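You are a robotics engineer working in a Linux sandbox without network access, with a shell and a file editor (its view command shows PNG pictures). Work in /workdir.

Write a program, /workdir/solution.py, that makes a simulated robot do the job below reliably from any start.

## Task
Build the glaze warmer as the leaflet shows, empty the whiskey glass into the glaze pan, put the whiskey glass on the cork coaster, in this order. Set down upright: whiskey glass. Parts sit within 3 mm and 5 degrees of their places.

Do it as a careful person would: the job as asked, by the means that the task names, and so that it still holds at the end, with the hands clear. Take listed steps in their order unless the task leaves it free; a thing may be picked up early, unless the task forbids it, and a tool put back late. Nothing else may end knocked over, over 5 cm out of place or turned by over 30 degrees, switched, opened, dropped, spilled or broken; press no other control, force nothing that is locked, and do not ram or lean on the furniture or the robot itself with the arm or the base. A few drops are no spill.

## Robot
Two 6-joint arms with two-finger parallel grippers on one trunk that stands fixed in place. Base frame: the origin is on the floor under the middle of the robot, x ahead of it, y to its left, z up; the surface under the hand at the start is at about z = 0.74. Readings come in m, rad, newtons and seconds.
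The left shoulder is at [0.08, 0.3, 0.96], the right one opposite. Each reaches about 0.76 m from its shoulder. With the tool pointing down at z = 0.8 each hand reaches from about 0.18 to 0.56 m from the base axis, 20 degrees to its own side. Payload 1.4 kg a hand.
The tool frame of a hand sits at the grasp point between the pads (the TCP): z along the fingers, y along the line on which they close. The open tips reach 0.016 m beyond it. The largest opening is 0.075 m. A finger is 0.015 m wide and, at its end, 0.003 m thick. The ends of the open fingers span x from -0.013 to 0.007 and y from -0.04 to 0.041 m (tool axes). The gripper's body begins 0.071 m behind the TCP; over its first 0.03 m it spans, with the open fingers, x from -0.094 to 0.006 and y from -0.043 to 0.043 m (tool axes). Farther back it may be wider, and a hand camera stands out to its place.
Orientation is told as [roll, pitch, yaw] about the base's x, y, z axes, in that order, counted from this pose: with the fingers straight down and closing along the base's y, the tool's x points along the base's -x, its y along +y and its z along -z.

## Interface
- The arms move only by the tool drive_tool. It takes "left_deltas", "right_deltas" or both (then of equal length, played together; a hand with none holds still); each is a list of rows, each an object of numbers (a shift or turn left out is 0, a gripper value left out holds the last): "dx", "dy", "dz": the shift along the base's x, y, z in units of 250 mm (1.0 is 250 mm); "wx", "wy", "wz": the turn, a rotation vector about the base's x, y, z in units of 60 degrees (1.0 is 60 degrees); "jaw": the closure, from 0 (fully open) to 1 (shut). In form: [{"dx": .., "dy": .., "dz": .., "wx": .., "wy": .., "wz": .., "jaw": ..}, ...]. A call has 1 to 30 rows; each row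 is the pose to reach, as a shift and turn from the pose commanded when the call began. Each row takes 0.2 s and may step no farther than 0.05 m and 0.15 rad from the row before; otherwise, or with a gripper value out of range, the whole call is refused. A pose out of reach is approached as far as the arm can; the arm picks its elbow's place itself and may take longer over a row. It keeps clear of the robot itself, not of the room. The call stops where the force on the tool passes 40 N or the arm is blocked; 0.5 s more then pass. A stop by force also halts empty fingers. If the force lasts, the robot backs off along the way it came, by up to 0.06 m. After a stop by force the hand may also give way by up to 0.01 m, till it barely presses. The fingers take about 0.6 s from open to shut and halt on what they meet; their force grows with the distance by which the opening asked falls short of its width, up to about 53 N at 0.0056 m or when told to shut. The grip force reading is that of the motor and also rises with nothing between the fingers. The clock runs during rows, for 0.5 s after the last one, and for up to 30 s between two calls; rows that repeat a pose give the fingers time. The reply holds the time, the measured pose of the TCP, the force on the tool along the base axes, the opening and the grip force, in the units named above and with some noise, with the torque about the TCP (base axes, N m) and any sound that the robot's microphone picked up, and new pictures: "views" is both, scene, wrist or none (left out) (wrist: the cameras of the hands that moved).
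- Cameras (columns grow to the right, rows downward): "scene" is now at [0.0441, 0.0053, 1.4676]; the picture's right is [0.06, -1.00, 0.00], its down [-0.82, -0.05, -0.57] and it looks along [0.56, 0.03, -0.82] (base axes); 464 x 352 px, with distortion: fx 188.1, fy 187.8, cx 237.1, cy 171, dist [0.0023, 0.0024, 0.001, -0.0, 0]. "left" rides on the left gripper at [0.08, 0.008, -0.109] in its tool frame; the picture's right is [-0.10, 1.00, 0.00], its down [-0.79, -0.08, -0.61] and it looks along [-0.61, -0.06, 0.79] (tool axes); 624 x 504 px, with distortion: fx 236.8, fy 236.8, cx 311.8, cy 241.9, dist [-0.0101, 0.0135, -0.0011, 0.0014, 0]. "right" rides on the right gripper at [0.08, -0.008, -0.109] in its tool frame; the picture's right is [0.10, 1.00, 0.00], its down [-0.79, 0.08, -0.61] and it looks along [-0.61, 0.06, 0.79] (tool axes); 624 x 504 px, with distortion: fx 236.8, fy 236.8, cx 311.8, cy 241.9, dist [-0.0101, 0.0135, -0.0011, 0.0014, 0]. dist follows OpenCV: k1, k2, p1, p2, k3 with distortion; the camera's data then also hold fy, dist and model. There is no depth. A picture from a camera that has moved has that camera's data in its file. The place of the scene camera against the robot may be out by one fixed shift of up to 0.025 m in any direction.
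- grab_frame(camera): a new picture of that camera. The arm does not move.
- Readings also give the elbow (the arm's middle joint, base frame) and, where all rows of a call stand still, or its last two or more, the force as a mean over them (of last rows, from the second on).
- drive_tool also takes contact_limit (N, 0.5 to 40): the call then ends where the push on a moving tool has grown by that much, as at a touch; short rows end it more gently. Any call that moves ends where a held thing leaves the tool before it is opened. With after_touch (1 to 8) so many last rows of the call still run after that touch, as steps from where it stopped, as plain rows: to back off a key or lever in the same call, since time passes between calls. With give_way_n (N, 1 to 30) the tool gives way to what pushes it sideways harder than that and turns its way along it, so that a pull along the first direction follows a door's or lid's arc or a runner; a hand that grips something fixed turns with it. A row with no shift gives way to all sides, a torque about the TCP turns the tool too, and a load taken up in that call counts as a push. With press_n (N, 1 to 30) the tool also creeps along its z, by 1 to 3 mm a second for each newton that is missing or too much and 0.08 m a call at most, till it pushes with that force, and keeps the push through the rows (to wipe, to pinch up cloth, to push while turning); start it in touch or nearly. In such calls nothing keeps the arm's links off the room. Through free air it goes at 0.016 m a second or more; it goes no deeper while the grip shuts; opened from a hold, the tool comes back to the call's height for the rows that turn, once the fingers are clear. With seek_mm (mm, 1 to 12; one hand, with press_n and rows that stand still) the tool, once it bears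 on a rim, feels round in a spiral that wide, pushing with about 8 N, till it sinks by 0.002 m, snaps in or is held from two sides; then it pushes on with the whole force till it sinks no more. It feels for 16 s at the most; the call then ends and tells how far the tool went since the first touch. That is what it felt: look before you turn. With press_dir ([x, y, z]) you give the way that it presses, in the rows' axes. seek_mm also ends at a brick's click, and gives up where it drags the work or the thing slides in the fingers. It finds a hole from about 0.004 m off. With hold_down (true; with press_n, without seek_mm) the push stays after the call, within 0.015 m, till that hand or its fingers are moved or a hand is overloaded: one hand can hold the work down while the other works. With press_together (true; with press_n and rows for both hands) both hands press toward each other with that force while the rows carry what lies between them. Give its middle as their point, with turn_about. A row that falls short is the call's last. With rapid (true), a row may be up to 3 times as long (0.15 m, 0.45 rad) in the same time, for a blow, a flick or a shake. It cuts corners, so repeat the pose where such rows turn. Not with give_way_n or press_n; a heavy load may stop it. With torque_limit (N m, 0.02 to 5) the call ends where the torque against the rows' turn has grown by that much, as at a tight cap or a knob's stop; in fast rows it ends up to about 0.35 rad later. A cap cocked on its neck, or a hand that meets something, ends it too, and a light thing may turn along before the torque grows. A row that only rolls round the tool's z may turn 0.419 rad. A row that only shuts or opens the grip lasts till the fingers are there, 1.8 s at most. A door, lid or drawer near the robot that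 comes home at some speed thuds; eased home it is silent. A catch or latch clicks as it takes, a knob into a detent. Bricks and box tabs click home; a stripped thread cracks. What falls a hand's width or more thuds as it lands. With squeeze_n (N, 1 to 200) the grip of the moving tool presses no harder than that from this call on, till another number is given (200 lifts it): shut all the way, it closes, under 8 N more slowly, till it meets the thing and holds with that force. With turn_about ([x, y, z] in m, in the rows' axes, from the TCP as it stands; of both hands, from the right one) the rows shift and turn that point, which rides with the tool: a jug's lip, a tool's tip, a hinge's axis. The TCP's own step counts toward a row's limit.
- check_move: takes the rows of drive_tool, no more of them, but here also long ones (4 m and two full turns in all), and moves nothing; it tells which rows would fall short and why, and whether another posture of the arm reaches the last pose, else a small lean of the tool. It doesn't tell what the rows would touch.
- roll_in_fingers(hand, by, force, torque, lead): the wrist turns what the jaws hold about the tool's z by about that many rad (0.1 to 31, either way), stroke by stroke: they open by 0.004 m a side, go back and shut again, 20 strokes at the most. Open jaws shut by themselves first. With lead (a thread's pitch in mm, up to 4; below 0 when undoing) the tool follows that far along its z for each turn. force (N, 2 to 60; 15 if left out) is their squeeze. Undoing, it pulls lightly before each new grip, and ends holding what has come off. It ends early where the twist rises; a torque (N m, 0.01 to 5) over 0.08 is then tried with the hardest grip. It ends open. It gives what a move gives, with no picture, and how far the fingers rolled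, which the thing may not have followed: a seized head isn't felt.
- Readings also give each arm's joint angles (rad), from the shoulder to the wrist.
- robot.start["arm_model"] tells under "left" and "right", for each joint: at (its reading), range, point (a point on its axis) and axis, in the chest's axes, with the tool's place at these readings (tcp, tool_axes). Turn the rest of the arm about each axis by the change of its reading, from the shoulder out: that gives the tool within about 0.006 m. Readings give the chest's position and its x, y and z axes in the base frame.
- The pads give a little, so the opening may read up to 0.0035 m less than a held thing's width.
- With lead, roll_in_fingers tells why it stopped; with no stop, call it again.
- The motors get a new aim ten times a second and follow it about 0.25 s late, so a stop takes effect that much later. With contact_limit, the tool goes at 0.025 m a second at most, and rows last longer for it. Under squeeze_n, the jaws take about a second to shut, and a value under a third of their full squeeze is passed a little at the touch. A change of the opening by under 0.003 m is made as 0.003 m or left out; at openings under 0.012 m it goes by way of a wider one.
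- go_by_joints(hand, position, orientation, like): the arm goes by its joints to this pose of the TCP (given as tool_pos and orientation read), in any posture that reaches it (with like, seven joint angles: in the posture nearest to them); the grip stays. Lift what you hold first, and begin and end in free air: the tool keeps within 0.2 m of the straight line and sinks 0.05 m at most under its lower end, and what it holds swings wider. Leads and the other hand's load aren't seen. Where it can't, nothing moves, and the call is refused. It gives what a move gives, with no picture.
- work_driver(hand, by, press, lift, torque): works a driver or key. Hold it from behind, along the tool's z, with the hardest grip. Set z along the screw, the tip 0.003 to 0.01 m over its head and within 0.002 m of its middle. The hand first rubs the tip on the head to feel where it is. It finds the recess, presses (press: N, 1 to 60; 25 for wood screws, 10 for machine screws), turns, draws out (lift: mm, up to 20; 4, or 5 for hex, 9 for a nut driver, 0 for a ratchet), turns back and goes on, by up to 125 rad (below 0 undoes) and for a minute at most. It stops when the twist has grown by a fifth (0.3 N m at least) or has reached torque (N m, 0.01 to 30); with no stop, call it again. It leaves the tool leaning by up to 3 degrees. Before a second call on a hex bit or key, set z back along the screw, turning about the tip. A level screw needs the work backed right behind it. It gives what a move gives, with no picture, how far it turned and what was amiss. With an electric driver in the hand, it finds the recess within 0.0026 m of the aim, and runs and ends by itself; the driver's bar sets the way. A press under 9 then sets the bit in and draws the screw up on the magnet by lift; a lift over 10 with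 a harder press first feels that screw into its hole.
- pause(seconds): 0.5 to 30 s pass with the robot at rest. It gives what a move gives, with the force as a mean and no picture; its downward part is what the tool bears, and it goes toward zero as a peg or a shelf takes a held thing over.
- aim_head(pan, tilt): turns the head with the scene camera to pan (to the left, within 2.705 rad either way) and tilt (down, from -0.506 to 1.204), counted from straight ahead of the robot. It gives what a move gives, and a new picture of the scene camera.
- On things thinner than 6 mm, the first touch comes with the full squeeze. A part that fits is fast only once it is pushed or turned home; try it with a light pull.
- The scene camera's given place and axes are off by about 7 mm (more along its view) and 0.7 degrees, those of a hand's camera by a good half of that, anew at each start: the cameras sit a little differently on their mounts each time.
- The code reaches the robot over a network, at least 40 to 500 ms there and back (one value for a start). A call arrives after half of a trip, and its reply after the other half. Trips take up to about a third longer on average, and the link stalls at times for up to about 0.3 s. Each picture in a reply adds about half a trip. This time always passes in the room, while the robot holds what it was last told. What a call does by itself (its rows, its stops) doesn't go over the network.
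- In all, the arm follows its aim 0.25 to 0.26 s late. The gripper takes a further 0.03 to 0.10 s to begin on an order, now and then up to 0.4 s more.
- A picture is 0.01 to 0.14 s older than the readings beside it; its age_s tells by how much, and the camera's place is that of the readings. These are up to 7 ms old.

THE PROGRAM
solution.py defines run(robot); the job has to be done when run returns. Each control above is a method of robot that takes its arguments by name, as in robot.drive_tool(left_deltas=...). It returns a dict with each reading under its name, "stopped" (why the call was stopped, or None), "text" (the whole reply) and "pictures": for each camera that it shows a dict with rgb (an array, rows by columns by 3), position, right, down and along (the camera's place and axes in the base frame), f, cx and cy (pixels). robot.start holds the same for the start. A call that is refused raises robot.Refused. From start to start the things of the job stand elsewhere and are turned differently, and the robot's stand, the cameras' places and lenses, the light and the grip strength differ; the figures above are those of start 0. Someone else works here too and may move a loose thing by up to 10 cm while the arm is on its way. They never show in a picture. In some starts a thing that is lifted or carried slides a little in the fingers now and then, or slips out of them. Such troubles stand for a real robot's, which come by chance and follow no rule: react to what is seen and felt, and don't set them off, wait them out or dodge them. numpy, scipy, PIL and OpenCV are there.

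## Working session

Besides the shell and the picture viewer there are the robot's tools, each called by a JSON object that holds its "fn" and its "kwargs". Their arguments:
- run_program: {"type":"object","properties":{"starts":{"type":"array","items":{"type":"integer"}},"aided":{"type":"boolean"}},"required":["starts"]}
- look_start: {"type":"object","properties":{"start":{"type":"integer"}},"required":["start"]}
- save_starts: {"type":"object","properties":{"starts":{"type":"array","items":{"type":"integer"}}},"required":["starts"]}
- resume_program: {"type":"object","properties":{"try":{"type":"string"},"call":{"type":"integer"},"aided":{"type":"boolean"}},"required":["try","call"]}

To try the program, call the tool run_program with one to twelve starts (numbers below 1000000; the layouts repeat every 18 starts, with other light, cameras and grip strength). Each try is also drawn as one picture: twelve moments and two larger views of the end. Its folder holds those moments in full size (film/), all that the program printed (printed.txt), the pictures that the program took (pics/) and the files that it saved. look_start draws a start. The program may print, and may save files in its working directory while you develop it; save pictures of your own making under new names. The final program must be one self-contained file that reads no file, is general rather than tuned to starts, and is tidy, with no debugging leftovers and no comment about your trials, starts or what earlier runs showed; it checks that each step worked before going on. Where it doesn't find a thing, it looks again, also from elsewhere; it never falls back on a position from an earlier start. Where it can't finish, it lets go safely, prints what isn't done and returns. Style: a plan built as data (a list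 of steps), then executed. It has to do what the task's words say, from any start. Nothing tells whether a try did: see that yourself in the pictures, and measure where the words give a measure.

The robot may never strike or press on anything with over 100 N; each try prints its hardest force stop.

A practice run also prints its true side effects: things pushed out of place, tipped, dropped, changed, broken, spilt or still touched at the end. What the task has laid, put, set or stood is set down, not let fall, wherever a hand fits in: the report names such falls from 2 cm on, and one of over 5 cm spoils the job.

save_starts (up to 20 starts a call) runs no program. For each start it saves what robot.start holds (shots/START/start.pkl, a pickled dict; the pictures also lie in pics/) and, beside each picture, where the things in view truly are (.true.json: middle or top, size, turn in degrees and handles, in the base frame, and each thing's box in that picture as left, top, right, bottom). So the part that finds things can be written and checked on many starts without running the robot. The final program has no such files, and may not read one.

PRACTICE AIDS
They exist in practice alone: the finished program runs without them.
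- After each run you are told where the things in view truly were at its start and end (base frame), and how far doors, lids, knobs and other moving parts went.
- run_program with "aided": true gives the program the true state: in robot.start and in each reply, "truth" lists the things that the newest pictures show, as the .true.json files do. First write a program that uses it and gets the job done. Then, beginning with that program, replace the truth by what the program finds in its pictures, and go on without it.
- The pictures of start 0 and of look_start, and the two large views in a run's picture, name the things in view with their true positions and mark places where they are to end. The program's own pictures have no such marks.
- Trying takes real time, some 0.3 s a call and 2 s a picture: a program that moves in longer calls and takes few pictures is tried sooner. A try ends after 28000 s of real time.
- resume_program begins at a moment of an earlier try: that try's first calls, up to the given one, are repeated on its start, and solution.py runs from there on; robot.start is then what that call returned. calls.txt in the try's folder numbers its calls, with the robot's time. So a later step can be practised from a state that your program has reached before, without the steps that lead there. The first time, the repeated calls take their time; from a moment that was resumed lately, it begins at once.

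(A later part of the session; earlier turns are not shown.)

```bash
cd /workdir; cat src/50_arm.py src/60_bench.py
```

```text
# ------------------------------------------------------------------------------------------- arms

ROW_KEYS = ("dx", "dy", "dz", "wx", "wy", "wz")
ROW_UNITS = np.repeat([0.25, np.pi / 3], 3)
VESSELS = ("pan", "glass")
BRISK, STEADY, POURING, GENTLE = 0.04, 0.022, 0.012, 0.008
STIFFNESS = np.array([80, 90, 80, 28, 28, 28])
BEYOND_CHANCE = np.array([0.004, 0.004, 0.005, 0.012, 0.012, 0.012])

# A dying wiggle of all joints, which lets each come to rest in the middle of its friction.
WIGGLE = np.outer(np.linspace(1, 0, 12) * (-1) ** np.arange(12), [10, 20, -18, 18, 18, 15]) / 1000


class Trouble(Exception):
    """A step did not work out."""


def effort(twists):
    return np.maximum(norm(twists[..., :3]), 0.33 * norm(twists[..., 3:]))


def shortfall(value, wanted):
    return np.clip(1 - value / wanted, 0, None) ** 2


def paced(path, pace):
    """Poses along a path, at most a pace apart and closer at its ends."""
    steps = twist_between(path[:-1], path[1:])
    covered = np.r_[0, np.cumsum(effort(steps) + 1e-9)]
    count = int(covered[-1] / pace) + (3 if covered[-1] > pace else 1)
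    speed = np.minimum(1, (1 + np.minimum(np.arange(count), np.arange(count)[::-1])) / 3)
    index = np.interp(np.cumsum(speed) / speed.sum() * covered[-1], covered, np.arange(len(path)))
    whole = np.minimum(index.astype(int), len(steps) - 1)
    return nudged(path[whole], steps[whole] * (index - whole)[:, None])


class Arm:
    """One arm with its camera. All poses given to it are true ones, not readings."""

    def __init__(self, robot, name):
        self.robot, self.name, self.side = robot, name, 1 if name == "left" else -1
        self.chain = Chain(robot.start["arm_model"][name], np.array(robot.start["chest position"]))
        self.calibration = Calibration(self.chain)
        self.load, self.load_in_tool, self.grips = None, None, None
        self.read(robot.start)
        self.aim = self.reading
        self.lens = Shot(robot.start["pictures"][name])
        self.lens.pose = inverse(self.reading) @ self.lens.pose
        fingers = Thing("fingers", fingers_shape(self.side, self.opening), pose())
        fit_edges(self.lens, [self.lens], [fingers], (), spread(0.0035, 0.0035))
        self.lens.cover_gripper(pose(), self.side, self.opening)

    def read(self, reply):
        R = Rotation.from_euler("xyz", reply[self.name + "_orientation"]).as_matrix() @ FINGERS_DOWN
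        self.reading = pose(reply[self.name + "_tool_pos"], R)
        self.angles = self.chain.solve(self.reading)
        self.opening = reply[self.name + "_opening"]
        self.force = np.array(reply[self.name + "_contact_force"])

    @property
    def tool(self):
        return self.calibration.tool(self.angles)

    @property
    def aimed_at(self):
        return self.calibration.tool(self.chain.solve(self.aim))

    @property
    def body(self):
        return self.body_at(self.tool, self.opening)

    def body_at(self, tool, opening):
        """The arm and hand as a thing in the room."""
        angles, hand = self.chain.solve(tool), np.vstack(hand_balls(opening))
        joints = self.chain.joints(angles)
        links = np.vstack([np.linspace(a, b, 7) for a, b in zip(joints, joints[1:])])
        balls = [np.c_[links, np.full(len(links), 0.045)], np.c_[self.chain.balls(angles), ARM_RADII],
                 np.c_[carry(tool, hand[:, :3]), hand[:, 3] + 0.004]]
        return Thing(self.name + " arm", Balls(np.vstack(balls)), pose())

    def send(self, aims, opening=None, **options):
        """Drives through poses given as readings."""
        rows = [dict(zip(ROW_KEYS, map(float, twist / ROW_UNITS))) for twist in twist_between(self.aim, np.array(aims))]
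        if opening is not None:
            rows = [dict(row, jaw=float(np.clip(1 - opening / WIDEST, 0, 1))) for row in rows]
        before = self.reading
        try:
            reply = self.robot.drive_tool(**{self.name + "_deltas": rows}, **options)
        except self.robot.Refused as refusal:
            raise Trouble(f"a move of the {self.name} hand was refused: {refusal}") from refusal
        self.read(reply)
        self.aim = self.reading if reply["stopped"] else aims[-1]
        self.calibration.age(effort(twist_between(before, self.reading)))
        self.place_load()
        if reply["stopped"]:
            raise Trouble(f"the {self.name} hand was stopped: {reply['stopped']}")
        return reply

    def place_load(self):
        if self.load:
            self.load.pose = self.tool @ self.load_in_tool

    def hold(self, thing, grip=None):
        """Notes what the fingers hold, and how."""
        self.load, self.load_in_tool = thing, None if thing is None else inverse(grip)
        self.place_load()

    @property
    def has_grip(self):
        return abs(self.opening - self.grips.width) < 0.003 + 0.04 * self.grips.width

    def tool_for(self, load_pose):
        return load_pose @ inverse(self.load_in_tool)

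    def follow(self, path, pace, **options):
        """Takes the tool along a path from where it is."""
        aims = self.chain.forward(self.calibration.angles_for(np.array(path)))
        aims = paced(np.array([self.aim, *aims]), pace)
        for first in range(0, len(aims), 30):
            self.send(aims[first:first + 30], **options)

    def rise(self, by, pace=GENTLE):
        self.follow([shifted(self.aimed_at, UP * by)], pace)

    def ease(self, target, push=0.0, wiggle=1.0):
        """A short move that ends in a wiggle, pushing down by so many newtons more than before."""
        start, end = self.chain.solve(self.aim), self.calibration.angles_for(target)
        aim = self.chain.forward(end)
        rise = (self.chain.forward(end + 1e-5 * np.eye(6))[:, 2, 3] - aim[2, 3]) / 1e-5
        share = np.minimum(np.arange(1, len(WIGGLE) + 1) / 5, 1)
        self.send(self.chain.forward(start + times(share, end - push * rise / STIFFNESS - start) + wiggle * WIGGLE))
        self.aim = aim

    def settle(self, target, tolerance, wiggle=1.0):
        """Brings the tool to rest on a target in free air; later moves allow for a miss that may recur."""
        for _ in range(3):
            self.ease(target, wiggle=wiggle)
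            miss = twist_between(self.aim, self.reading)
            self.aim = nudged(self.aim, miss * np.clip(np.abs(miss) / BEYOND_CHANCE, 0.5, 1))
            error = twist_between(self.tool, target)
            if norm(error[:3] * [1, 1, 0.5]) + 0.03 * norm(error[3:]) < tolerance:
                break

    def set_fingers(self, opening, **options):
        self.send([self.aim] * 2, opening, **options)

    def grasp(self, grips):
        self.grips = grips
        self.set_fingers(0, squeeze_n=grips.squeeze)

    def shoot(self):
        shot = Shot(self.send([self.aim], views="wrist")["pictures"][self.name])
        shot.pose = self.tool @ self.lens.pose
        shot.cover_gripper(self.tool, self.side, self.opening)
        return shot

    def calibrate(self, shot, landmarks, scenery):
        """Corrects the shot's pose, and the arm's calibration with it, from things at known places."""
        rates, tries = self.calibration.rates(self.angles, self.lens.pose), []
        for doubt in (0, 2.5):
            covariance = self.calibration.widened(doubt)
            fit = fit_edges(shot, [shot], landmarks, scenery, rates @ covariance @ rates.T)
            shot.pose = self.tool @ self.lens.pose
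            tries.append((fit.share - 0.04 * doubt, fit, covariance))
            if fit.holds(0.78) or fit.in_view < 15:
                break
        _, fit, covariance = max(tries, key=lambda t: t[0])
        shot.sure = fit.holds(0.65)
        if shot.sure:
            self.calibration.learn(rates, fit, covariance)
        shot.pose = self.tool @ self.lens.pose
        self.place_load()

    def slack(self, tools):
        return self.chain.slack(self.calibration.angles_for(tools))

    def gaps(self, tools, opening, obstacles, gripped=None, load_in_tool=None):
        """For each tool pose: how far each obstacle is from the arm, and from the fingers with their load."""
        fingers, body = hand_balls(opening)
        if load_in_tool is not None:
            skin = carry(load_in_tool, gripped.shape.skin())
            fingers = np.vstack([fingers, np.c_[skin, np.zeros(len(skin))]])
        links = self.chain.balls(self.chain.solve(tools))
        points = np.concatenate([links, carry(tools, np.vstack([body, fingers])[:, :3])], -2)
        radii = np.r_[ARM_RADII, body[:, 3], fingers[:, 3]]
        gaps = []
        for thing in obstacles:
            body_gaps, finger_gaps = np.split(thing.distance(points) - radii, [-len(fingers)], axis=-1)
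            gaps.append([body_gaps.min(-1) + (thing is gripped and load_in_tool is not None),
                         finger_gaps.min(-1) + (thing is gripped)])
        return np.moveaxis(gaps, -1, 0)

    def swing(self, a, b):
        """Poses from a to b that swing about the shoulder and keep an upright load upright."""
        ends = np.array([a, b])
        out = origin(ends) - self.chain.shoulder
        bearing = np.arctan2(out[:, 1], out[:, 0])
        heading = bearing + wrap(heading_of(ends) - bearing)
        rest = turn(times(heading, -UP)) @ axes(ends)
        share = np.linspace(0, 1, 2 + int(effort(twist_between(a, b)) / 0.012))
        bearing, heading, radius, z = (np.interp(share, [0, 1], v)
                                       for v in (bearing, heading, norm(out[:, :2]), out[:, 2]))
        R = turn(times(heading, UP)) @ turn(times(share, turn_vector(rest[1] @ rest[0].T))) @ rest[0]
        return pose(self.chain.shoulder + np.c_[radius * np.cos(bearing), radius * np.sin(bearing), z], R)

    def glide(self, a, b):
        """Poses from a to b on which all joints turn evenly."""
        start, end = self.calibration.angles_for(np.array([a, b]))
        return self.calibration.tool(np.linspace(start, end, 2 + int(np.abs(end - start).max() / 0.03)))

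    def route(self, start, end, obstacles, opening):
        """The shortest path that keeps well clear of the obstacles, or None."""
        def moved(T, z, pull):
            inward = unit((self.chain.shoulder - origin(T)) * [1, 1, 0])
            return shifted(T, UP * (z - T[2, 3]) + pull * inward)

        def cost(path):
            gaps, slack = self.gaps(path, opening, obstacles, self.load, self.load_in_tool), self.slack(path)
            least = np.minimum(0.005, np.minimum(gaps[0], gaps[-1]) - 0.001)
            if (gaps < least).any() or slack.min() < min(0.04, slack[0] - 0.02, slack[-1] - 0.02):
                return np.inf
            crowding = 1 + 60 * shortfall(gaps, 0.035).sum((1, 2)) + 20 * shortfall(slack, 0.15)
            return effort(twist_between(path[:-1], path[1:])) @ crowding[1:]

        top = max(start[2, 3], end[2, 3])
        plain = [[]] + [[moved(start, top + rise, pull), moved(end, top + rise, pull)]
                        for rise in (0, 0.03, 0.06, 0.10) for pull in (0, 0.06)]
        rng = np.random.default_rng(0)
        roundabout = [[moved(T, top + rng.uniform(-0.03, 0.16), rng.uniform(-0.1, 0.15)) for T in (start, end)]
                      for _ in range(60)]
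        ways = [self.swing] if self.load and self.load.name in VESSELS else [self.swing, self.glide]
        for choices, way in itertools.product((plain, roundabout), ways):
            paths = [np.concatenate([way(a, b) for a, b in zip([start, *via], [*via, end])]) for via in choices]
            costs = [cost(path) for path in paths]
            if min(costs) < np.inf:
                return paths[np.argmin(costs)]
        return None


# ------------------------------------------------------------------------------------------ bench

FIXED, FRAMES = ("board", "rack"), ("far frame", "near frame")
BOARD_HALF = np.array([0.170, 0.280])
SHAPES = {"board": board_shape, "rack": rack_shape, "base": base_shape, "plate": plate_shape,
          "near frame": frame_shape, "far frame": frame_shape, "can": can_shape, "pan": pan_shape,
          "glass": glass_shape, "coaster": coaster_shape}

# Where the board holds the kit, from the middle of its top.
KIT = {"board": pose(), "base": pose((0.060, 0, 0)), "plate": pose((0.070, -0.185, RAIL_HEIGHT)),
       "rack": upright((-0.110, -0.180, 0), np.pi / 2),
       "near frame": upright((-0.134, -0.180, RACK_HEIGHT), np.pi / 2),
       "far frame": upright((-0.086, -0.180, RACK_HEIGHT), np.pi / 2)}


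# Radius of the foot of each round thing.
FEET = {"pan": 0.051, "can": 0.027, "glass": 0.024, "coaster": 0.042}

# A side frame about its middle, and the four ways in which it looks the same.
FROM_MIDDLE = pose(-UP * FRAME_HEIGHT / 2)
FLIPS = inverse(FROM_MIDDLE) @ pose(R=turn(np.pi * np.vstack([np.zeros(3), np.eye(3)]))) @ FROM_MIDDLE
FRAME_SLOTS = [pose((0, side * PEG_ACROSS, BASE_HEIGHT)) for side in (1, -1)]


# A side frame on its face, with its middle at the origin.
LYING = pose(R=turn(np.pi / 2 * X_AXIS)) @ FROM_MIDDLE


def tumbles(most, spins):
    """Attitudes of a fallen thing, by spin and by tilt (in degrees), and the numbers of the tilts next to each."""
    index = np.arange(200)
    tilt = np.arccos(1 - index / 99.5)
    tilts = turn(times(tilt, circle(0, 1, 200)[0][index * 77 % 200]))[tilt <= most * DEG]
    neighbours = np.argsort(-tilts[..., 2] @ tilts[..., 2].T)[:, 1:7]
    return tilts @ axes(spun(pose(), spins))[:, None], neighbours


TUMBLES = {"can": tumbles(180, [0]), "pan": tumbles(180, [0]), "plate": tumbles(50, range(0, 180, 9))}


class Bench:
    """The things in front of the robot, as far as they have been found."""

    def __init__(self):
        self.things = {name: Thing(name, shape()) for name, shape in SHAPES.items()}
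        self.table = Thing("table", block_shape((0.15, -1, 0.7), (1.2, 1, TABLE_Z)), pose())
        self.trunk = Thing("trunk", trunk_shape(), pose())
        self.leaflet = Thing("leaflet", block_shape((0.185, -0.26, -0.012), (0.42, 0.26, 0.26)))
        self.headroom = Thing("headroom", block_shape((-0.26, -0.38, 0), (0.2, 0.46, 0.09)))
        self.mounted = {}

    def __getitem__(self, name):
        return self.things[name]

    @property
    def scenery(self):
        return [thing for thing in self.things.values() if thing.pose is not None]

    @property
    def obstacles(self):
        return self.scenery + [self.table, self.trunk, self.leaflet]

    @property
    def lost(self):
        return [thing for thing in self.things.values() if thing.pose is None]

    def mount(self, thing, support):
        self.mounted[thing] = support, inverse(support.pose) @ thing.pose

    def move(self, thing, where):
        """Notes a thing's new pose; what is mounted on it goes along."""
        thing.pose = where
        for part, (support, place) in self.mounted.items():
            if support is thing:
                part.pose = where @ place

    def lay_kit(self, board):
        self.leaflet.pose = self.headroom.pose = board
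        for name, place in KIT.items():
            self[name].pose = board @ place

    def find_kit(self, shot):
        """Looks for the board and its base in a picture of the scene camera."""
        kit = Thing("kit", board_shape())
        kit.shape.edges = np.vstack([kit.shape.edges, carry_edges(KIT["base"], self["base"].shape.edges)])
        places = grid(np.array([0.45, 0, BOARD_Z]), 0.2, 0.3, 0.006)
        stated, found = shot.pose, []
        for board in likely_poses([shot], kit, spun(pose(places), [-6, -3, 0, 3, 6]), 3, blur=1.0):
            kit.pose, shot.pose = board, stated
            fit = fit_edges(shot, [shot], [kit], (), spread(0.015, 0.8 * DEG))
            seen = stated @ inverse(shot.pose) @ board
            found.append((fit, upright(np.r_[origin(seen)[:2], BOARD_Z], yaw_of(seen))))
        fit, board = max(found, key=lambda f: f[0].matched)
        self.lay_kit(board)
        return fit.holds(0.35, 60)

    def nearest_edge(self, places):
        """The way out over the board's nearest edge, and how far beyond that edge each place is."""
        local = carry(inverse(self["board"].pose), places)
        beyond = np.abs(local[..., :2]) - BOARD_HALF
        return (np.eye(3)[beyond.argmax(-1)] * np.sign(local)) @ axes(self["board"].pose).T, beyond.max(-1)

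    def resting_poses(self, places, foot):
        """How a round foot may rest at places on the board's plane: on it, on the table, or on both."""
        places = places[np.minimum(self.leaflet.distance(places), self["rack"].distance(places)) > foot - 0.01]
        out, beyond = self.nearest_edge(places)
        overhang = np.clip(beyond, 0, foot)
        slope = np.arcsin((BOARD_Z - TABLE_Z) / (foot + overhang))
        leaning = pose(places - times(slope * overhang, UP), turn(times(slope, np.cross(UP, out))))
        return np.concatenate([pose(places[beyond < 0.012]), leaning[(beyond > -0.015) & (beyond < foot)],
                               pose(places[beyond > foot - 0.006] + UP * (TABLE_Z - BOARD_Z))])

    def heights(self, places):
        """How high the known things reach at each place."""
        levels = np.arange(TABLE_Z, TABLE_Z + 0.18, 0.002)
        points = places[:, None] * [1, 1, 0] + times(levels, UP)
        return np.max([np.where(thing.distance(points) < 0.001, levels, TABLE_Z).max(1) for thing in self.scenery], 0)

    def fallen_poses(self, thing, middle, reach, pitch=0.007):
        """Poses near a place in which a fallen thing lies on the others and cannot tip any lower."""
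        skin, (attitudes, neighbours) = thing.shape.skin(0.01), TUMBLES[thing.name]
        centre, cells = (skin.min(0) + skin.max(0)) / 2, np.rint(np.array(reach) / pitch).astype(int)
        margin = 1 + int(norm(skin - centre).max() / pitch)
        places = grid(middle * [1, 1, 0], *cells * pitch, pitch)
        ground = self.heights(grid(middle, *(cells + margin) * pitch, pitch)).reshape(2 * (cells[::-1] + margin) + 1)
        ground = np.lib.stride_tricks.sliding_window_view(ground.astype(np.float32), 2 * cells[::-1] + 1)

        def height_of_centre(R):
            points = ((skin - centre) @ R.T).astype(np.float32)
            column, row = np.rint(points[:, :2].T / pitch).astype(int) + margin
            return (ground[row, column] - points[:, 2, None, None]).max(0).ravel()

        poses = []
        for tilts in attitudes:
            z = np.array([height_of_centre(R) for R in tilts])
            tilt, place = np.nonzero(z < z[neighbours].min(1) + 0.002)
            poses.append(pose(places[place] + times(z[tilt, place], UP), tilts[tilt]) @ pose(-centre))
        return np.concatenate(poses)

    def free_spots(self, thing):
        """Poses where a thing could rest level and clear of the others, the nearest first."""
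        foot, board = FEET.get(thing.name, 0.055), self["board"].pose
        places = grid(np.array([0, 0.14, 0]), 0.17 - foot, 0.27, 0.025)
        beyond = np.abs(places[:, 1]) - BOARD_HALF[1]
        places[beyond > 0, 2] = TABLE_Z - BOARD_Z
        spots = pose(carry(board, places[np.abs(beyond) > foot + 0.005]))
        spots = spun(spots, [yaw_of(thing.pose) / DEG] if thing.name in ("can", "glass") else range(0, 360, 30))
        if thing.name in FRAMES:
            spots = shifted(spots @ LYING, UP * 0.004) @ FLIPS[int(thing.pose[2, 1] < 0)]
        skin = carry(spots, thing.shape.skin())
        others = [other for other in self.scenery + [self.leaflet] if other is not thing and other.name != "board"]
        spots = spots[np.min([other.distance(skin).min(1) for other in others], axis=0) > 0.02]
        return spots[np.argsort(effort(twist_between(thing.pose, spots) * [1, 1, 1, 0.2, 0.2, 0.2]))]

    def refit(self, thing, shots, shift=0.004, rise=0.001, tilt=0.5 * DEG, spin=2 * DEG):
        """Fits a thing near where it is thought to be."""
        return fit_edges(thing, shots, [thing], self.scenery, spread([shift, shift, rise], [tilt, tilt, spin]))

    def follow(self, thing, shots, least=0.0, **doubts):
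        """Follows a thing that has shifted, from a least size on only where that fits clearly better; gives the fit."""
        before = thing.pose
        fit = self.refit(thing, shots, **doubts)
        after, thing.pose = thing.pose, before
        moved = fit.holds(0.62, 25) and norm(fit.twist[:3]) + 0.05 * norm(fit.twist[3:]) > least
        if moved and least:
            moved = fit.share > self.refit(thing, shots, 0.0002, 0.0002, 0.05 * DEG, 0.1 * DEG).share + 0.15
        self.move(thing, after if moved else before)
        return fit

    def guesses(self, thing, shots, middle, reach):
        """Likely poses for a thing, the usual ones first, each with the doubt about its height and tilt."""
        probe = Thing(thing.name, bowl_shape() if thing.name == "pan" else thing.shape)
        board = self["board"].pose

        def best(poses, count, blur, rise, tilt):
            for probe.pose in likely_poses(shots, probe, poses, count, blur):
                self.refit(probe, shots, rise=rise, tilt=max(tilt, 0.15 * min(tilt_of(probe.pose), 0.3)), spin=tilt)
                if thing.name == "pan":
                    probe.pose = likely_poses(shots, thing, spun(probe.pose, range(0, 360, 3)), 1)[0]
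                yield probe.pose, min(rise, 0.003), min(tilt, 3 * DEG)

        if thing.name in FEET:
            poses = self.resting_poses(grid(middle, *reach, 0.004), FEET[thing.name])
            yield from best(poses, 8, 1.5, 0.001, 0.3 * DEG)
        elif thing.name == "base":
            poses = spun(pose(grid(middle, *reach, 0.007), axes(thing.last_pose)), range(-42, 43, 6))
            yield from best(poses, 4, 2.5, 0.001, 0.3 * DEG)
        elif thing.name == "plate":
            yield from [(board @ KIT["plate"], 0.002, tilt * DEG) for tilt in (0.3, 3)]
        else:
            known = [other for other in self.scenery if other.name in FRAMES]
            for where in brass_poses(shots, known, middle + UP * 0.05, np.r_[reach, 0.06], 10):
                yield where, 0.003, 4 * DEG
        if thing.last_pose is not None and thing.name in TUMBLES:
            yield from best(self.fallen_poses(probe, middle, reach), 8, 2.5, 0.006, 7 * DEG)

    def search(self, thing, shots, middle, reach):
        """Looks for a lost thing within reach (along x and y) of a place on the board's plane."""
        others = [other for other in self.scenery if other.name not in FIXED and other not in self.mounted
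                  and not (other.name == "base" and thing.last_pose is not None)]
        found = []
        for number, (thing.pose, rise, tilt) in enumerate(self.guesses(thing, shots, middle, reach)):
            fit = self.refit(thing, shots, rise=rise, tilt=tilt, spin=3 * DEG)
            where, thing.pose = thing.pose, None
            skin = carry(where, thing.shape.skin())
            if fit.holds(0.5 if thing.name in FRAMES else 0.57, 35) and all(other.distance(skin).min() > -0.0035 for other in others):
                found.append((fit, where))
            if number > 0 and any(fit.holds(0.72, 60) for fit, _ in found):
                break
        if found:
            self.move(thing, max(found, key=lambda f: f[0].share * f[0].matched)[1])
```

```bash
cd /workdir; cat src/70_looking.py src/75_grips.py
```

```text
# ---------------------------------------------------------------------------------------- looking

class Lookout:
    """Moves the arms through free air and finds things with their cameras."""

    def __init__(self, robot):
        self.robot = robot
        self.bench = Bench()
        self.arms = [Arm(robot, "right"), Arm(robot, "left")]
        self.watched_from = defaultdict(list)

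    def other(self, arm):
        return self.arms[arm is self.arms[0]]

    def holder(self, thing):
        return next((arm for arm in self.arms if arm.load is thing), None)

    @property
    def loose(self):
        return [thing for thing in self.bench.scenery
                if thing.name not in FIXED and thing not in self.bench.mounted and not self.holder(thing)]

    def in_the_way(self, arm):
        """What a travelling arm keeps clear of, with the room that a loose thing may take up anywhere."""
        return self.bench.obstacles + [self.bench.headroom, self.other(arm).body]

    def travel(self, arm, target):
        path = arm.route(arm.tool, target, self.in_the_way(arm), arm.opening)
        if path is None:
            raise Trouble(f"the {arm.name} hand has no clear way")
        arm.follow(path[1:], STEADY if arm.load else BRISK)

    def park(self, arm):
        """Takes an empty hand out of the way."""
        aside = pose((0.27, arm.side * 0.54, 0.97), tool_axes(arm.side * 40 * DEG, 20 * DEG))
        if not arm.load and norm(origin(aside) - origin(arm.tool)) > 0.05:
            self.travel(arm, aside)

    def look(self, arm):
        """A picture of a hand's camera, placed by the board and by the base unless that has shifted."""
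        shot, base = arm.shoot(), self.bench["base"]
        shot.in_front = [self.other(arm).body]
        fixed = [self.bench[name] for name in FIXED]
        if base.pose is not None:
            arm.calibrate(shot, fixed + [base], self.bench.scenery)
        if not shot.sure:
            arm.calibrate(shot, fixed, self.bench.scenery)
        return shot

    def sight(self, arm, tools, points, subject=None):
        """How well the camera would see each point from each tool pose (0 to 1)."""
        pixels = arm.lens.project(carry(inverse(tools), points))
        eyes = np.repeat(origin(tools @ arm.lens.pose), len(points), axis=0)
        points, seen = np.tile(points, (len(tools), 1)), arm.lens.shows(pixels).ravel()
        for thing in self.bench.scenery + [self.other(arm).body]:
            if thing is not subject and thing.name not in (*FIXED, "base"):
                back = inverse(thing.pose)
                seen &= ~thing.shape.hides(carry(back, points), carry(back, eyes), 0)
        steepness = np.clip(unit(eyes - points)[:, 2] / 0.6, 0, 1)
        return (seen * steepness * np.clip(0.28 / norm(eyes - points), 0, 1)).reshape(len(tools), -1)

    def viewpoints(self, arm, middle, leans, distances):
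        """Tool poses within reach, and clear of everything, whose camera faces a point."""
        heading, lean, slant, distance = combinations(
            np.arange(-105, 106, 15) * DEG, np.array(leans) * DEG, np.array([5, 18, 30]) * DEG, distances)
        R = tool_axes(heading, lean)
        line_of_sight = np.einsum("nij,nj->ni", R, np.c_[-np.sin(slant), 0 * slant, np.cos(slant)])
        tools = pose(middle - times(distance, line_of_sight) - R @ origin(arm.lens.pose), R)
        tools = tools[arm.slack(tools) > 0.12]
        if len(tools):
            gaps = arm.gaps(tools, arm.opening, self.in_the_way(arm)).min(2)
            tools = tools[(gaps.min(1) > 0.02) & (gaps[:, -1] > 0.06)]
        return tools

    def sight_of_base(self, arm, tools):
        place = self.bench["board"].pose @ KIT["base"]
        return self.sight(arm, tools, carry(place, self.bench["base"].shape.edges[::12, AT])).mean(1)

    def staleness(self, arm, tools, earlier):
        """How much the view from each tool pose would repeat that of earlier eyes."""
        return sum(np.exp(-(norm(origin(tools @ arm.lens.pose) - eye) / 0.1) ** 2) for eye in earlier)

    def view(self, arm, points, worth=1.0, earlier=()):
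        """Goes where the points and the base show best, away from earlier shots, and looks."""
        self.park(self.other(arm))
        worth = np.ones(len(points)) * worth + 1e-6
        tools = self.viewpoints(arm, np.average(points, 0, worth), (0, 15, 30), (0.22, 0.27, 0.33, 0.42))
        if not len(tools):
            raise Trouble(f"the {arm.name} hand has no place to look from")
        sight = self.sight(arm, tools, points)
        merit = np.average(sight, 1, worth) + 0.4 * self.sight_of_base(arm, tools)
        merit -= 0.1 * effort(twist_between(arm.tool, tools))
        merit -= 0.3 * self.staleness(arm, tools, [shot.eye for shot in earlier])
        self.travel(arm, tools[merit.argmax()])
        return self.look(arm), sight[merit.argmax()]

    def watch(self, arm, goal):
        """Brings the other hand's camera to a new place with a side view of the arm's load and its goal, if it can."""
        watcher, load = self.other(arm), arm.load
        tools = self.viewpoints(watcher, origin(goal) + UP * 0.03, (0, 15, 30, 45), (0.22, 0.27, 0.33, 0.4))
        if not len(tools):
            return False
        lines = unit(load.position - origin(tools @ watcher.lens.pose))
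        own_line = unit((load.position - origin(arm.tool @ arm.lens.pose)) * [1, 1, 0])
        outline = carry(np.array([load.pose, goal]), load.shape.edges[::8, AT]).reshape(-1, 3)
        merit = 1.5 * self.sight(watcher, tools, outline, load).mean(1) + self.sight_of_base(watcher, tools)
        merit += np.abs(np.cross(lines, own_line)[:, 2]) - 0.5 * self.staleness(watcher, tools, self.watched_from[load])
        self.watched_from[load].append(origin(tools[merit.argmax()] @ watcher.lens.pose))
        self.travel(watcher, tools[merit.argmax()])
        return True

    def roll_call(self, shots):
        """Makes sure that the loose things which should show in the shots are where they were."""
        shots, gone = [shot for shot in shots if shot.sure], []
        for thing in self.loose if shots else ():
            if self.bench.follow(thing, shots, 0.002).fails():
                thing.lose()
                gone.append(thing.name)
        if gone:
            raise Trouble("no longer in place: " + ", ".join(gone))

    def look_round(self, arm, thing):
        """Checks on all loose things, and most of all on one, from well above."""
        points = np.array([each.top + UP * 0.002 for each in [thing] + self.loose])
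        self.roll_call([self.view(arm, points)[0]])

    def get_ready(self):
        """Finds the board with the kit and lifts both hands clear of it."""
        found = self.bench.find_kit(Shot(self.robot.start["pictures"]["scene"]))
        for pan, tilt in ((0, 0.95), (0.3, 0.9), (-0.3, 0.9)):
            if not found:
                found = self.bench.find_kit(Shot(self.robot.aim_head(pan=pan, tilt=tilt)["pictures"]["scene"]))
        if not found:
            raise Trouble("the board with the kit is not in sight")
        for arm in self.arms:
            arm.rise(0.04, BRISK)

    def sweep(self, arms, points):
        """Pictures of the given arms, one each, that between them cover the points."""
        worth, shots = np.ones(len(points)), []
        for arm in arms:
            own_side = np.exp(arm.side * (points[:, 1] - points[:, 1].mean()) / 0.3)
            shot, sight = self.view(arm, points, worth * own_side, shots)
            shots.append(shot)
            worth *= 1 - 0.8 * sight * shot.sure
        return [shot for shot in shots if shot.sure]

    def take_stock(self, shots, middle, reach):
        """Checks the loose things against the shots, and searches a region in them for all that are lost."""
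        with suppress(Trouble):
            self.roll_call(shots)
        for thing in self.bench.lost if shots else ():
            self.bench.search(thing, shots, middle, reach)

    def find_lost(self):
        """Looks for each lost thing round its last place, then all over the board and the table near it."""
        bench, free = self.bench, [arm for arm in self.arms[::-1] if not arm.load]
        for thing in bench.lost:
            if thing.pose is None and thing.last_pose is not None:
                middle = np.r_[origin(thing.last_pose)[:2], BOARD_Z]
                arm = min(free, key=lambda a: norm(a.chain.shoulder - middle))
                self.take_stock(self.sweep([arm] * 3, grid(middle + UP * 0.03, 0.1, 0.1, 0.04)), middle, (0.15, 0.15))
        middle, shots = carry(bench["board"].pose, (-0.03, 0.03, 0)), []
        for arms in ([free[0]] * 3 + [free[-1]] * 2, [free[-1], free[0], free[0]]):
            if bench.lost:
                shots += self.sweep(arms, grid(middle + UP * 0.03, 0.2, 0.32, 0.04))
                self.take_stock(shots, middle, (0.24, 0.36))
        if bench.lost:
            raise Trouble("not found: " + ", ".join(thing.name for thing in bench.lost))


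# ------------------------------------------------------------------------------------------ grips

# Tool poses in a thing's own frame that hold it alike, each with a cost; the opening to come with and
# the one to expect, the squeeze, how much lower the hand goes so that its tips feel the ground, and
# the thing's axes along which the hand can come and go.
Grips = namedtuple("Grips", "poses costs opening width squeeze sink way_out", defaults=(200, 0.0, UP))
FINGERTIP = np.array([0.003, 0, 0.015])


def on_tiptoe(point, heading, lean):
    """Tool poses that have the fingertips at a point."""
    return pose(point, tool_axes(heading, lean)) @ pose(-FINGERTIP)


def can_grips():
    """Across its barrel, from any side."""
    heading, lean = combinations(np.arange(0, 360, 10) * DEG, np.r_[10:51:5, 60:370:15] * DEG)
    poses = pose(times(0.020 + 0.011 * np.clip(2 * np.cos(lean), -1, 1), UP), tool_axes(heading, lean))
    return [Grips(poses, np.minimum(4 * (lean - 0.55) ** 2, 4), WIDEST, 0.055, 40, way_out=np.ones(3))]


def frame_grips():
    """By the faces of a bar, in its middle if there is room; lying down, by the edges of a bar or post."""
    def on_all_sides(poses, costs):
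        return (FLIPS[:, None] @ poses).reshape(-1, 4, 4), np.tile(costs, len(FLIPS))

    lean, ahead = combinations(np.arange(0, 66, 5) * DEG, (-0.012, 0, 0.012, 0.022))
    faces = on_all_sides(pose(times(ahead, X_AXIS) + UP * 0.051, tool_axes(0, lean)),
                         (lean - 0.5) ** 2 + 30 * np.abs(ahead))
    spots = [(x, side * 0.0235, 0) for x in (-0.018, 0, 0.018) for side in (1, -1)]
    spots += [(side * 0.045, 0, np.pi / 2) for side in (1, -1)]
    x, y, heading, lean = np.array([(*spot, lean * DEG) for spot in spots for lean in range(-10, 61, 10)]).T
    edges = on_all_sides(inverse(LYING) @ on_tiptoe(np.c_[x, y, 0 * x + 0.001], heading, lean), 4 + lean ** 2)
    return [Grips(*faces, 0.030, 0.008), Grips(*edges, 0.036, 0.0165, sink=0.004, way_out=Y_AXIS)]


def plate_grips():
    """Between its big hole and one edge; with the very tips if it lies flat on something."""
    side, way, lean = combinations(np.arange(4) * np.pi / 2, (1, -1), np.arange(0, 51, 5) * DEG)
    deep = upright(yaw=side) @ pose((0.0542, 0, 0.004), tool_axes(way * np.pi / 2, lean))
    shallow = upright(yaw=side) @ on_tiptoe((0.0542, 0, 0.005), way * np.pi / 2, lean)
    return [Grips(deep, (lean - 0.5) ** 2, 0.060, 0.037), Grips(shallow, 5 + lean, 0.060, 0.037, sink=0.004)]


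def pan_grips():
    """By the rim: held by its round handle, the pan would swivel down."""
    side, way, lean = combinations(np.arange(30, 331, 10) * DEG, (1, -1), np.arange(0, 56, 5) * DEG)
    poses = upright(yaw=side) @ pose((0.060, 0, 0.062), tool_axes(way * np.pi / 2, lean))
    return [Grips(poses, (lean - 0.5) ** 2, 0.030, 0.005)]


def glass_grips():
    heading, lean = combinations(np.arange(0, 360, 10) * DEG, np.arange(50, 71, 4) * DEG)
    return [Grips(pose(UP * 0.056, tool_axes(heading, lean)), 0 * lean, WIDEST, 0.052, 35)]


GRIPS = {"can": can_grips(), "near frame": frame_grips(), "far frame": frame_grips(), "plate": plate_grips(),
         "pan": pan_grips(), "glass": glass_grips()}
WEIGHTS = {"can": 1.1, "near frame": 3.0, "far frame": 3.0, "plate": 5.0, "pan": 3.8, "glass": 2.0}


def above(tools):
    """Where the hand waits before it comes down between its fingers' faces, and goes when it leaves."""
    closing = tools[..., :3, 1]
    way = unit(UP - times(np.clip(closing[..., 2], -0.7, 0.7), closing))
    return shifted(tools, way * np.maximum(0.05, BOARD_Z + 0.12 - tools[..., 2:3, 3]))


def behind(tools):
    """The same for a hand that meets the other one in the air."""
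    return tools @ pose(-0.055 * UP)


def awkwardness(arm, tools, opening, obstacles, gripped=None, back=above):
    """How badly each tool pose, with the way to it, suits the arm: infinite where it is not possible."""
    _, first, again = np.unique(np.round(tools.reshape(-1, 16), 4) + 0.0, True, True, axis=0)
    tools = tools[first]
    slack = np.minimum(arm.slack(tools), arm.slack(back(tools)))
    cost, fine = np.full(len(tools), np.inf), slack > 0.05
    if fine.any():
        gaps = np.minimum(*(arm.gaps(T, opening, obstacles, gripped) for T in (tools[fine], back(tools[fine]))))
        crowding = shortfall(slack[fine], 0.3) + shortfall(gaps, np.array([0.025, 0.01])).sum((1, 2))
        cost[fine] = np.where(gaps.min((1, 2)) > 0.001, 3 * crowding, np.inf)
    return cost[again.ravel()]


def grip_costs(arm, grips, poses, obstacles, gripped=None):
    """The cost of each grip (columns) on a thing that rests at each of the poses (rows)."""
    upwards = poses[:, 2, :3] @ unit(-grips.poses[:, :3, 2] * grips.way_out).T > 0.5
    costs = np.full(upwards.shape, np.inf)
    if upwards.any():
        costs[upwards] = awkwardness(arm, (poses[:, None] @ grips.poses)[upwards], grips.opening, obstacles, gripped)
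    return costs + grips.costs


def possible(grips, costs):
    return grips._replace(poses=grips.poses[costs < np.inf], costs=costs[costs < np.inf])


def ways_to_hold(arms, obstacles, thing):
    """Arms and grips that can take a thing. A held thing keeps its grip."""
    for arm in arms:
        if arm.load is thing:
            return [(arm, arm.grips._replace(poses=inverse(arm.load_in_tool)[None], costs=np.zeros(1)))]
    ways = [(arm, possible(grips, grip_costs(arm, grips, thing.pose[None], obstacles, thing)[0]))
            for arm, grips in itertools.product(arms, GRIPS[thing.name])]
    return [(arm, grips) for arm, grips in ways if len(grips.poses)]


# An arm takes a thing in a grip to a goal (by its number), maybe from another transfer at a meeting pose.
Transfer = namedtuple("Transfer", "cost arm grips grip goal giving meeting", defaults=(None, None, None))


def cheapest(plans):
    return min((plan for plan in plans if plan.cost < np.inf), key=lambda plan: plan.cost, default=None)


def plan_transfer(arms, obstacles, thing, goals, surcharge=None):
    """The least awkward arm, grip and goal for a thing, or None."""
    others, plans = [other for other in obstacles if other is not thing], []
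    for arm, grips in ways_to_hold(arms, obstacles, thing):
        costs = grip_costs(arm, grips, goals, others) + 0.1 * norm(twist_between(thing.pose, goals)[:, 3:])[:, None]
        costs += surcharge(arm, grips.poses) if surcharge else 0
        goal, grip = np.unravel_index(costs.argmin(), costs.shape)
        plans.append(Transfer(costs.min(), arm, grips, grips.poses[grip], goal))
    return cheapest(plans)


def gaps_between_hands(first, second):
    """How far apart two hands stay on one thing, for each grip of the first (rows) and of the second."""
    a, b = (np.vstack([*hand_balls(grips.opening), hand_balls(grips.width)[0]]) for grips in (first, second))
    centres = carry(inverse(first.poses)[:, None] @ second.poses, b[:, :3])
    return np.array([(Balls(a).distance(row) - b[:, 3]).min(1) for row in centres])


def plan_handover(arms, obstacles, thing, goals, chance):
    """A transfer in which one hand picks the thing up and the other takes it over in the air, or None."""
    def a_few(grips):
        order = np.argsort(grips.costs + chance.uniform(0, 1.5, len(grips.costs)))[:30]
        return grips._replace(poses=grips.poses[order], costs=grips.costs[order])

    def meeting_costs(arm, grips):
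        tools = (meetings[:, None] @ grips.poses).reshape(-1, 4, 4)
        costs = awkwardness(arm, tools, grips.opening, others, back=behind) + 0.3 * np.maximum(tools[:, 2, 2] + 1, 1)
        return costs.reshape(len(meetings), -1) + grips.costs

    others, plans = [other for other in obstacles if other is not thing], []
    meetings = pose(chance.uniform((0.3, -0.1, 0.93), (0.44, 0.1, 1.03), (1000, 3)),
                    Rotation.from_quat(chance.normal(size=(1000, 4))).as_matrix())
    for giver, first in ways_to_hold(arms, obstacles, thing):
        taker, first, second = arms[giver is arms[0]], a_few(first), GRIPS[thing.name][0]
        second = a_few(possible(second, grip_costs(taker, second, goals, others).min(0)))
        if not len(second.poses):
            continue
        gaps = gaps_between_hands(first, second)
        costs = (meeting_costs(giver, first)[:, :, None] + meeting_costs(taker, second)[:, None]
                 + np.where(gaps > 0.007, 3 * shortfall(gaps, 0.025), np.inf))
        for m, i, j in zip(*np.unravel_index(np.argsort(costs, axis=None)[:40], costs.shape)):
            body = giver.body_at(meetings[m] @ first.poses[i], first.width)
            if taker.gaps((meetings[m] @ second.poses[j])[None], second.opening, [body])[0, 0, 0] > 0.02:
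                goal = grip_costs(taker, second, goals, others)[:, j].argmin()
                giving = Transfer(first.costs[i], giver, first, first.poses[i])
                plans.append(Transfer(costs[m, i, j] + 3, taker, second, second.poses[j], goal, giving, meetings[m]))
                break
    return cheapest(plans)


def pouring_poses(pan):
    """Ways of tipping a glass with its lip over the pan: for each, the glass's poses from upright to past level.

    The lip comes down as the glass clears the rim, and goes up a little at the end, when the hand dips.
    """
    way, drift, spin = (values[:, None] * DEG for values in combinations(
        range(0, 360, 10), (-30, 0, 30), (-70, -60, -50, -40, 40, 50, 60, 70)))
    share, inset = np.linspace(0, 1, 15), 0.035
    tilt, out = 110 * DEG * share, turn(times(way + drift * share, UP))
    foot_room = np.minimum(GLASS_HEIGHT * np.cos(tilt), inset / np.tan(tilt + 1e-6))
    height = PAN_HEIGHT + 0.018 + np.maximum(foot_room, -0.05 * np.cos(tilt))
    lip = origin(pan) - (PAN_RADIUS - inset) * out[..., 0] + times(height, UP)
    return (pose(lip, out @ turn(times(tilt, Y_AXIS))) @ pose((-GLASS_RADIUS, 0, -GLASS_HEIGHT))
            @ upright(yaw=spin * (1 - 0.25 * share)))


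def plan_pour(arm, obstacles, glass, pan, grip):
    """The cost of the least awkward way to empty a glass that is held so, and the tool's path."""
    paths = pouring_poses(pan.pose) @ upright(yaw=-heading_of(grip)) @ grip
    slack = arm.slack(paths[:, ::2]).min(1)
    roomiest = np.argsort(-slack)[:80]
    paths, slack = paths[roomiest], slack[roomiest]
    gaps = arm.gaps(paths[:, ::2].reshape(-1, 4, 4), 2 * GLASS_RADIUS, obstacles, glass, inverse(grip))
    gaps = gaps.reshape(len(paths), -1, len(obstacles), 2).min(1)
    costs = 3 * (shortfall(slack, 0.3) + shortfall(gaps, np.array([0.03, 0.02])).sum((1, 2)))
    costs[(slack < 0.03) | (gaps.min((1, 2)) < 0.005)] = np.inf
    return costs.min(), paths[costs.argmin()]
```

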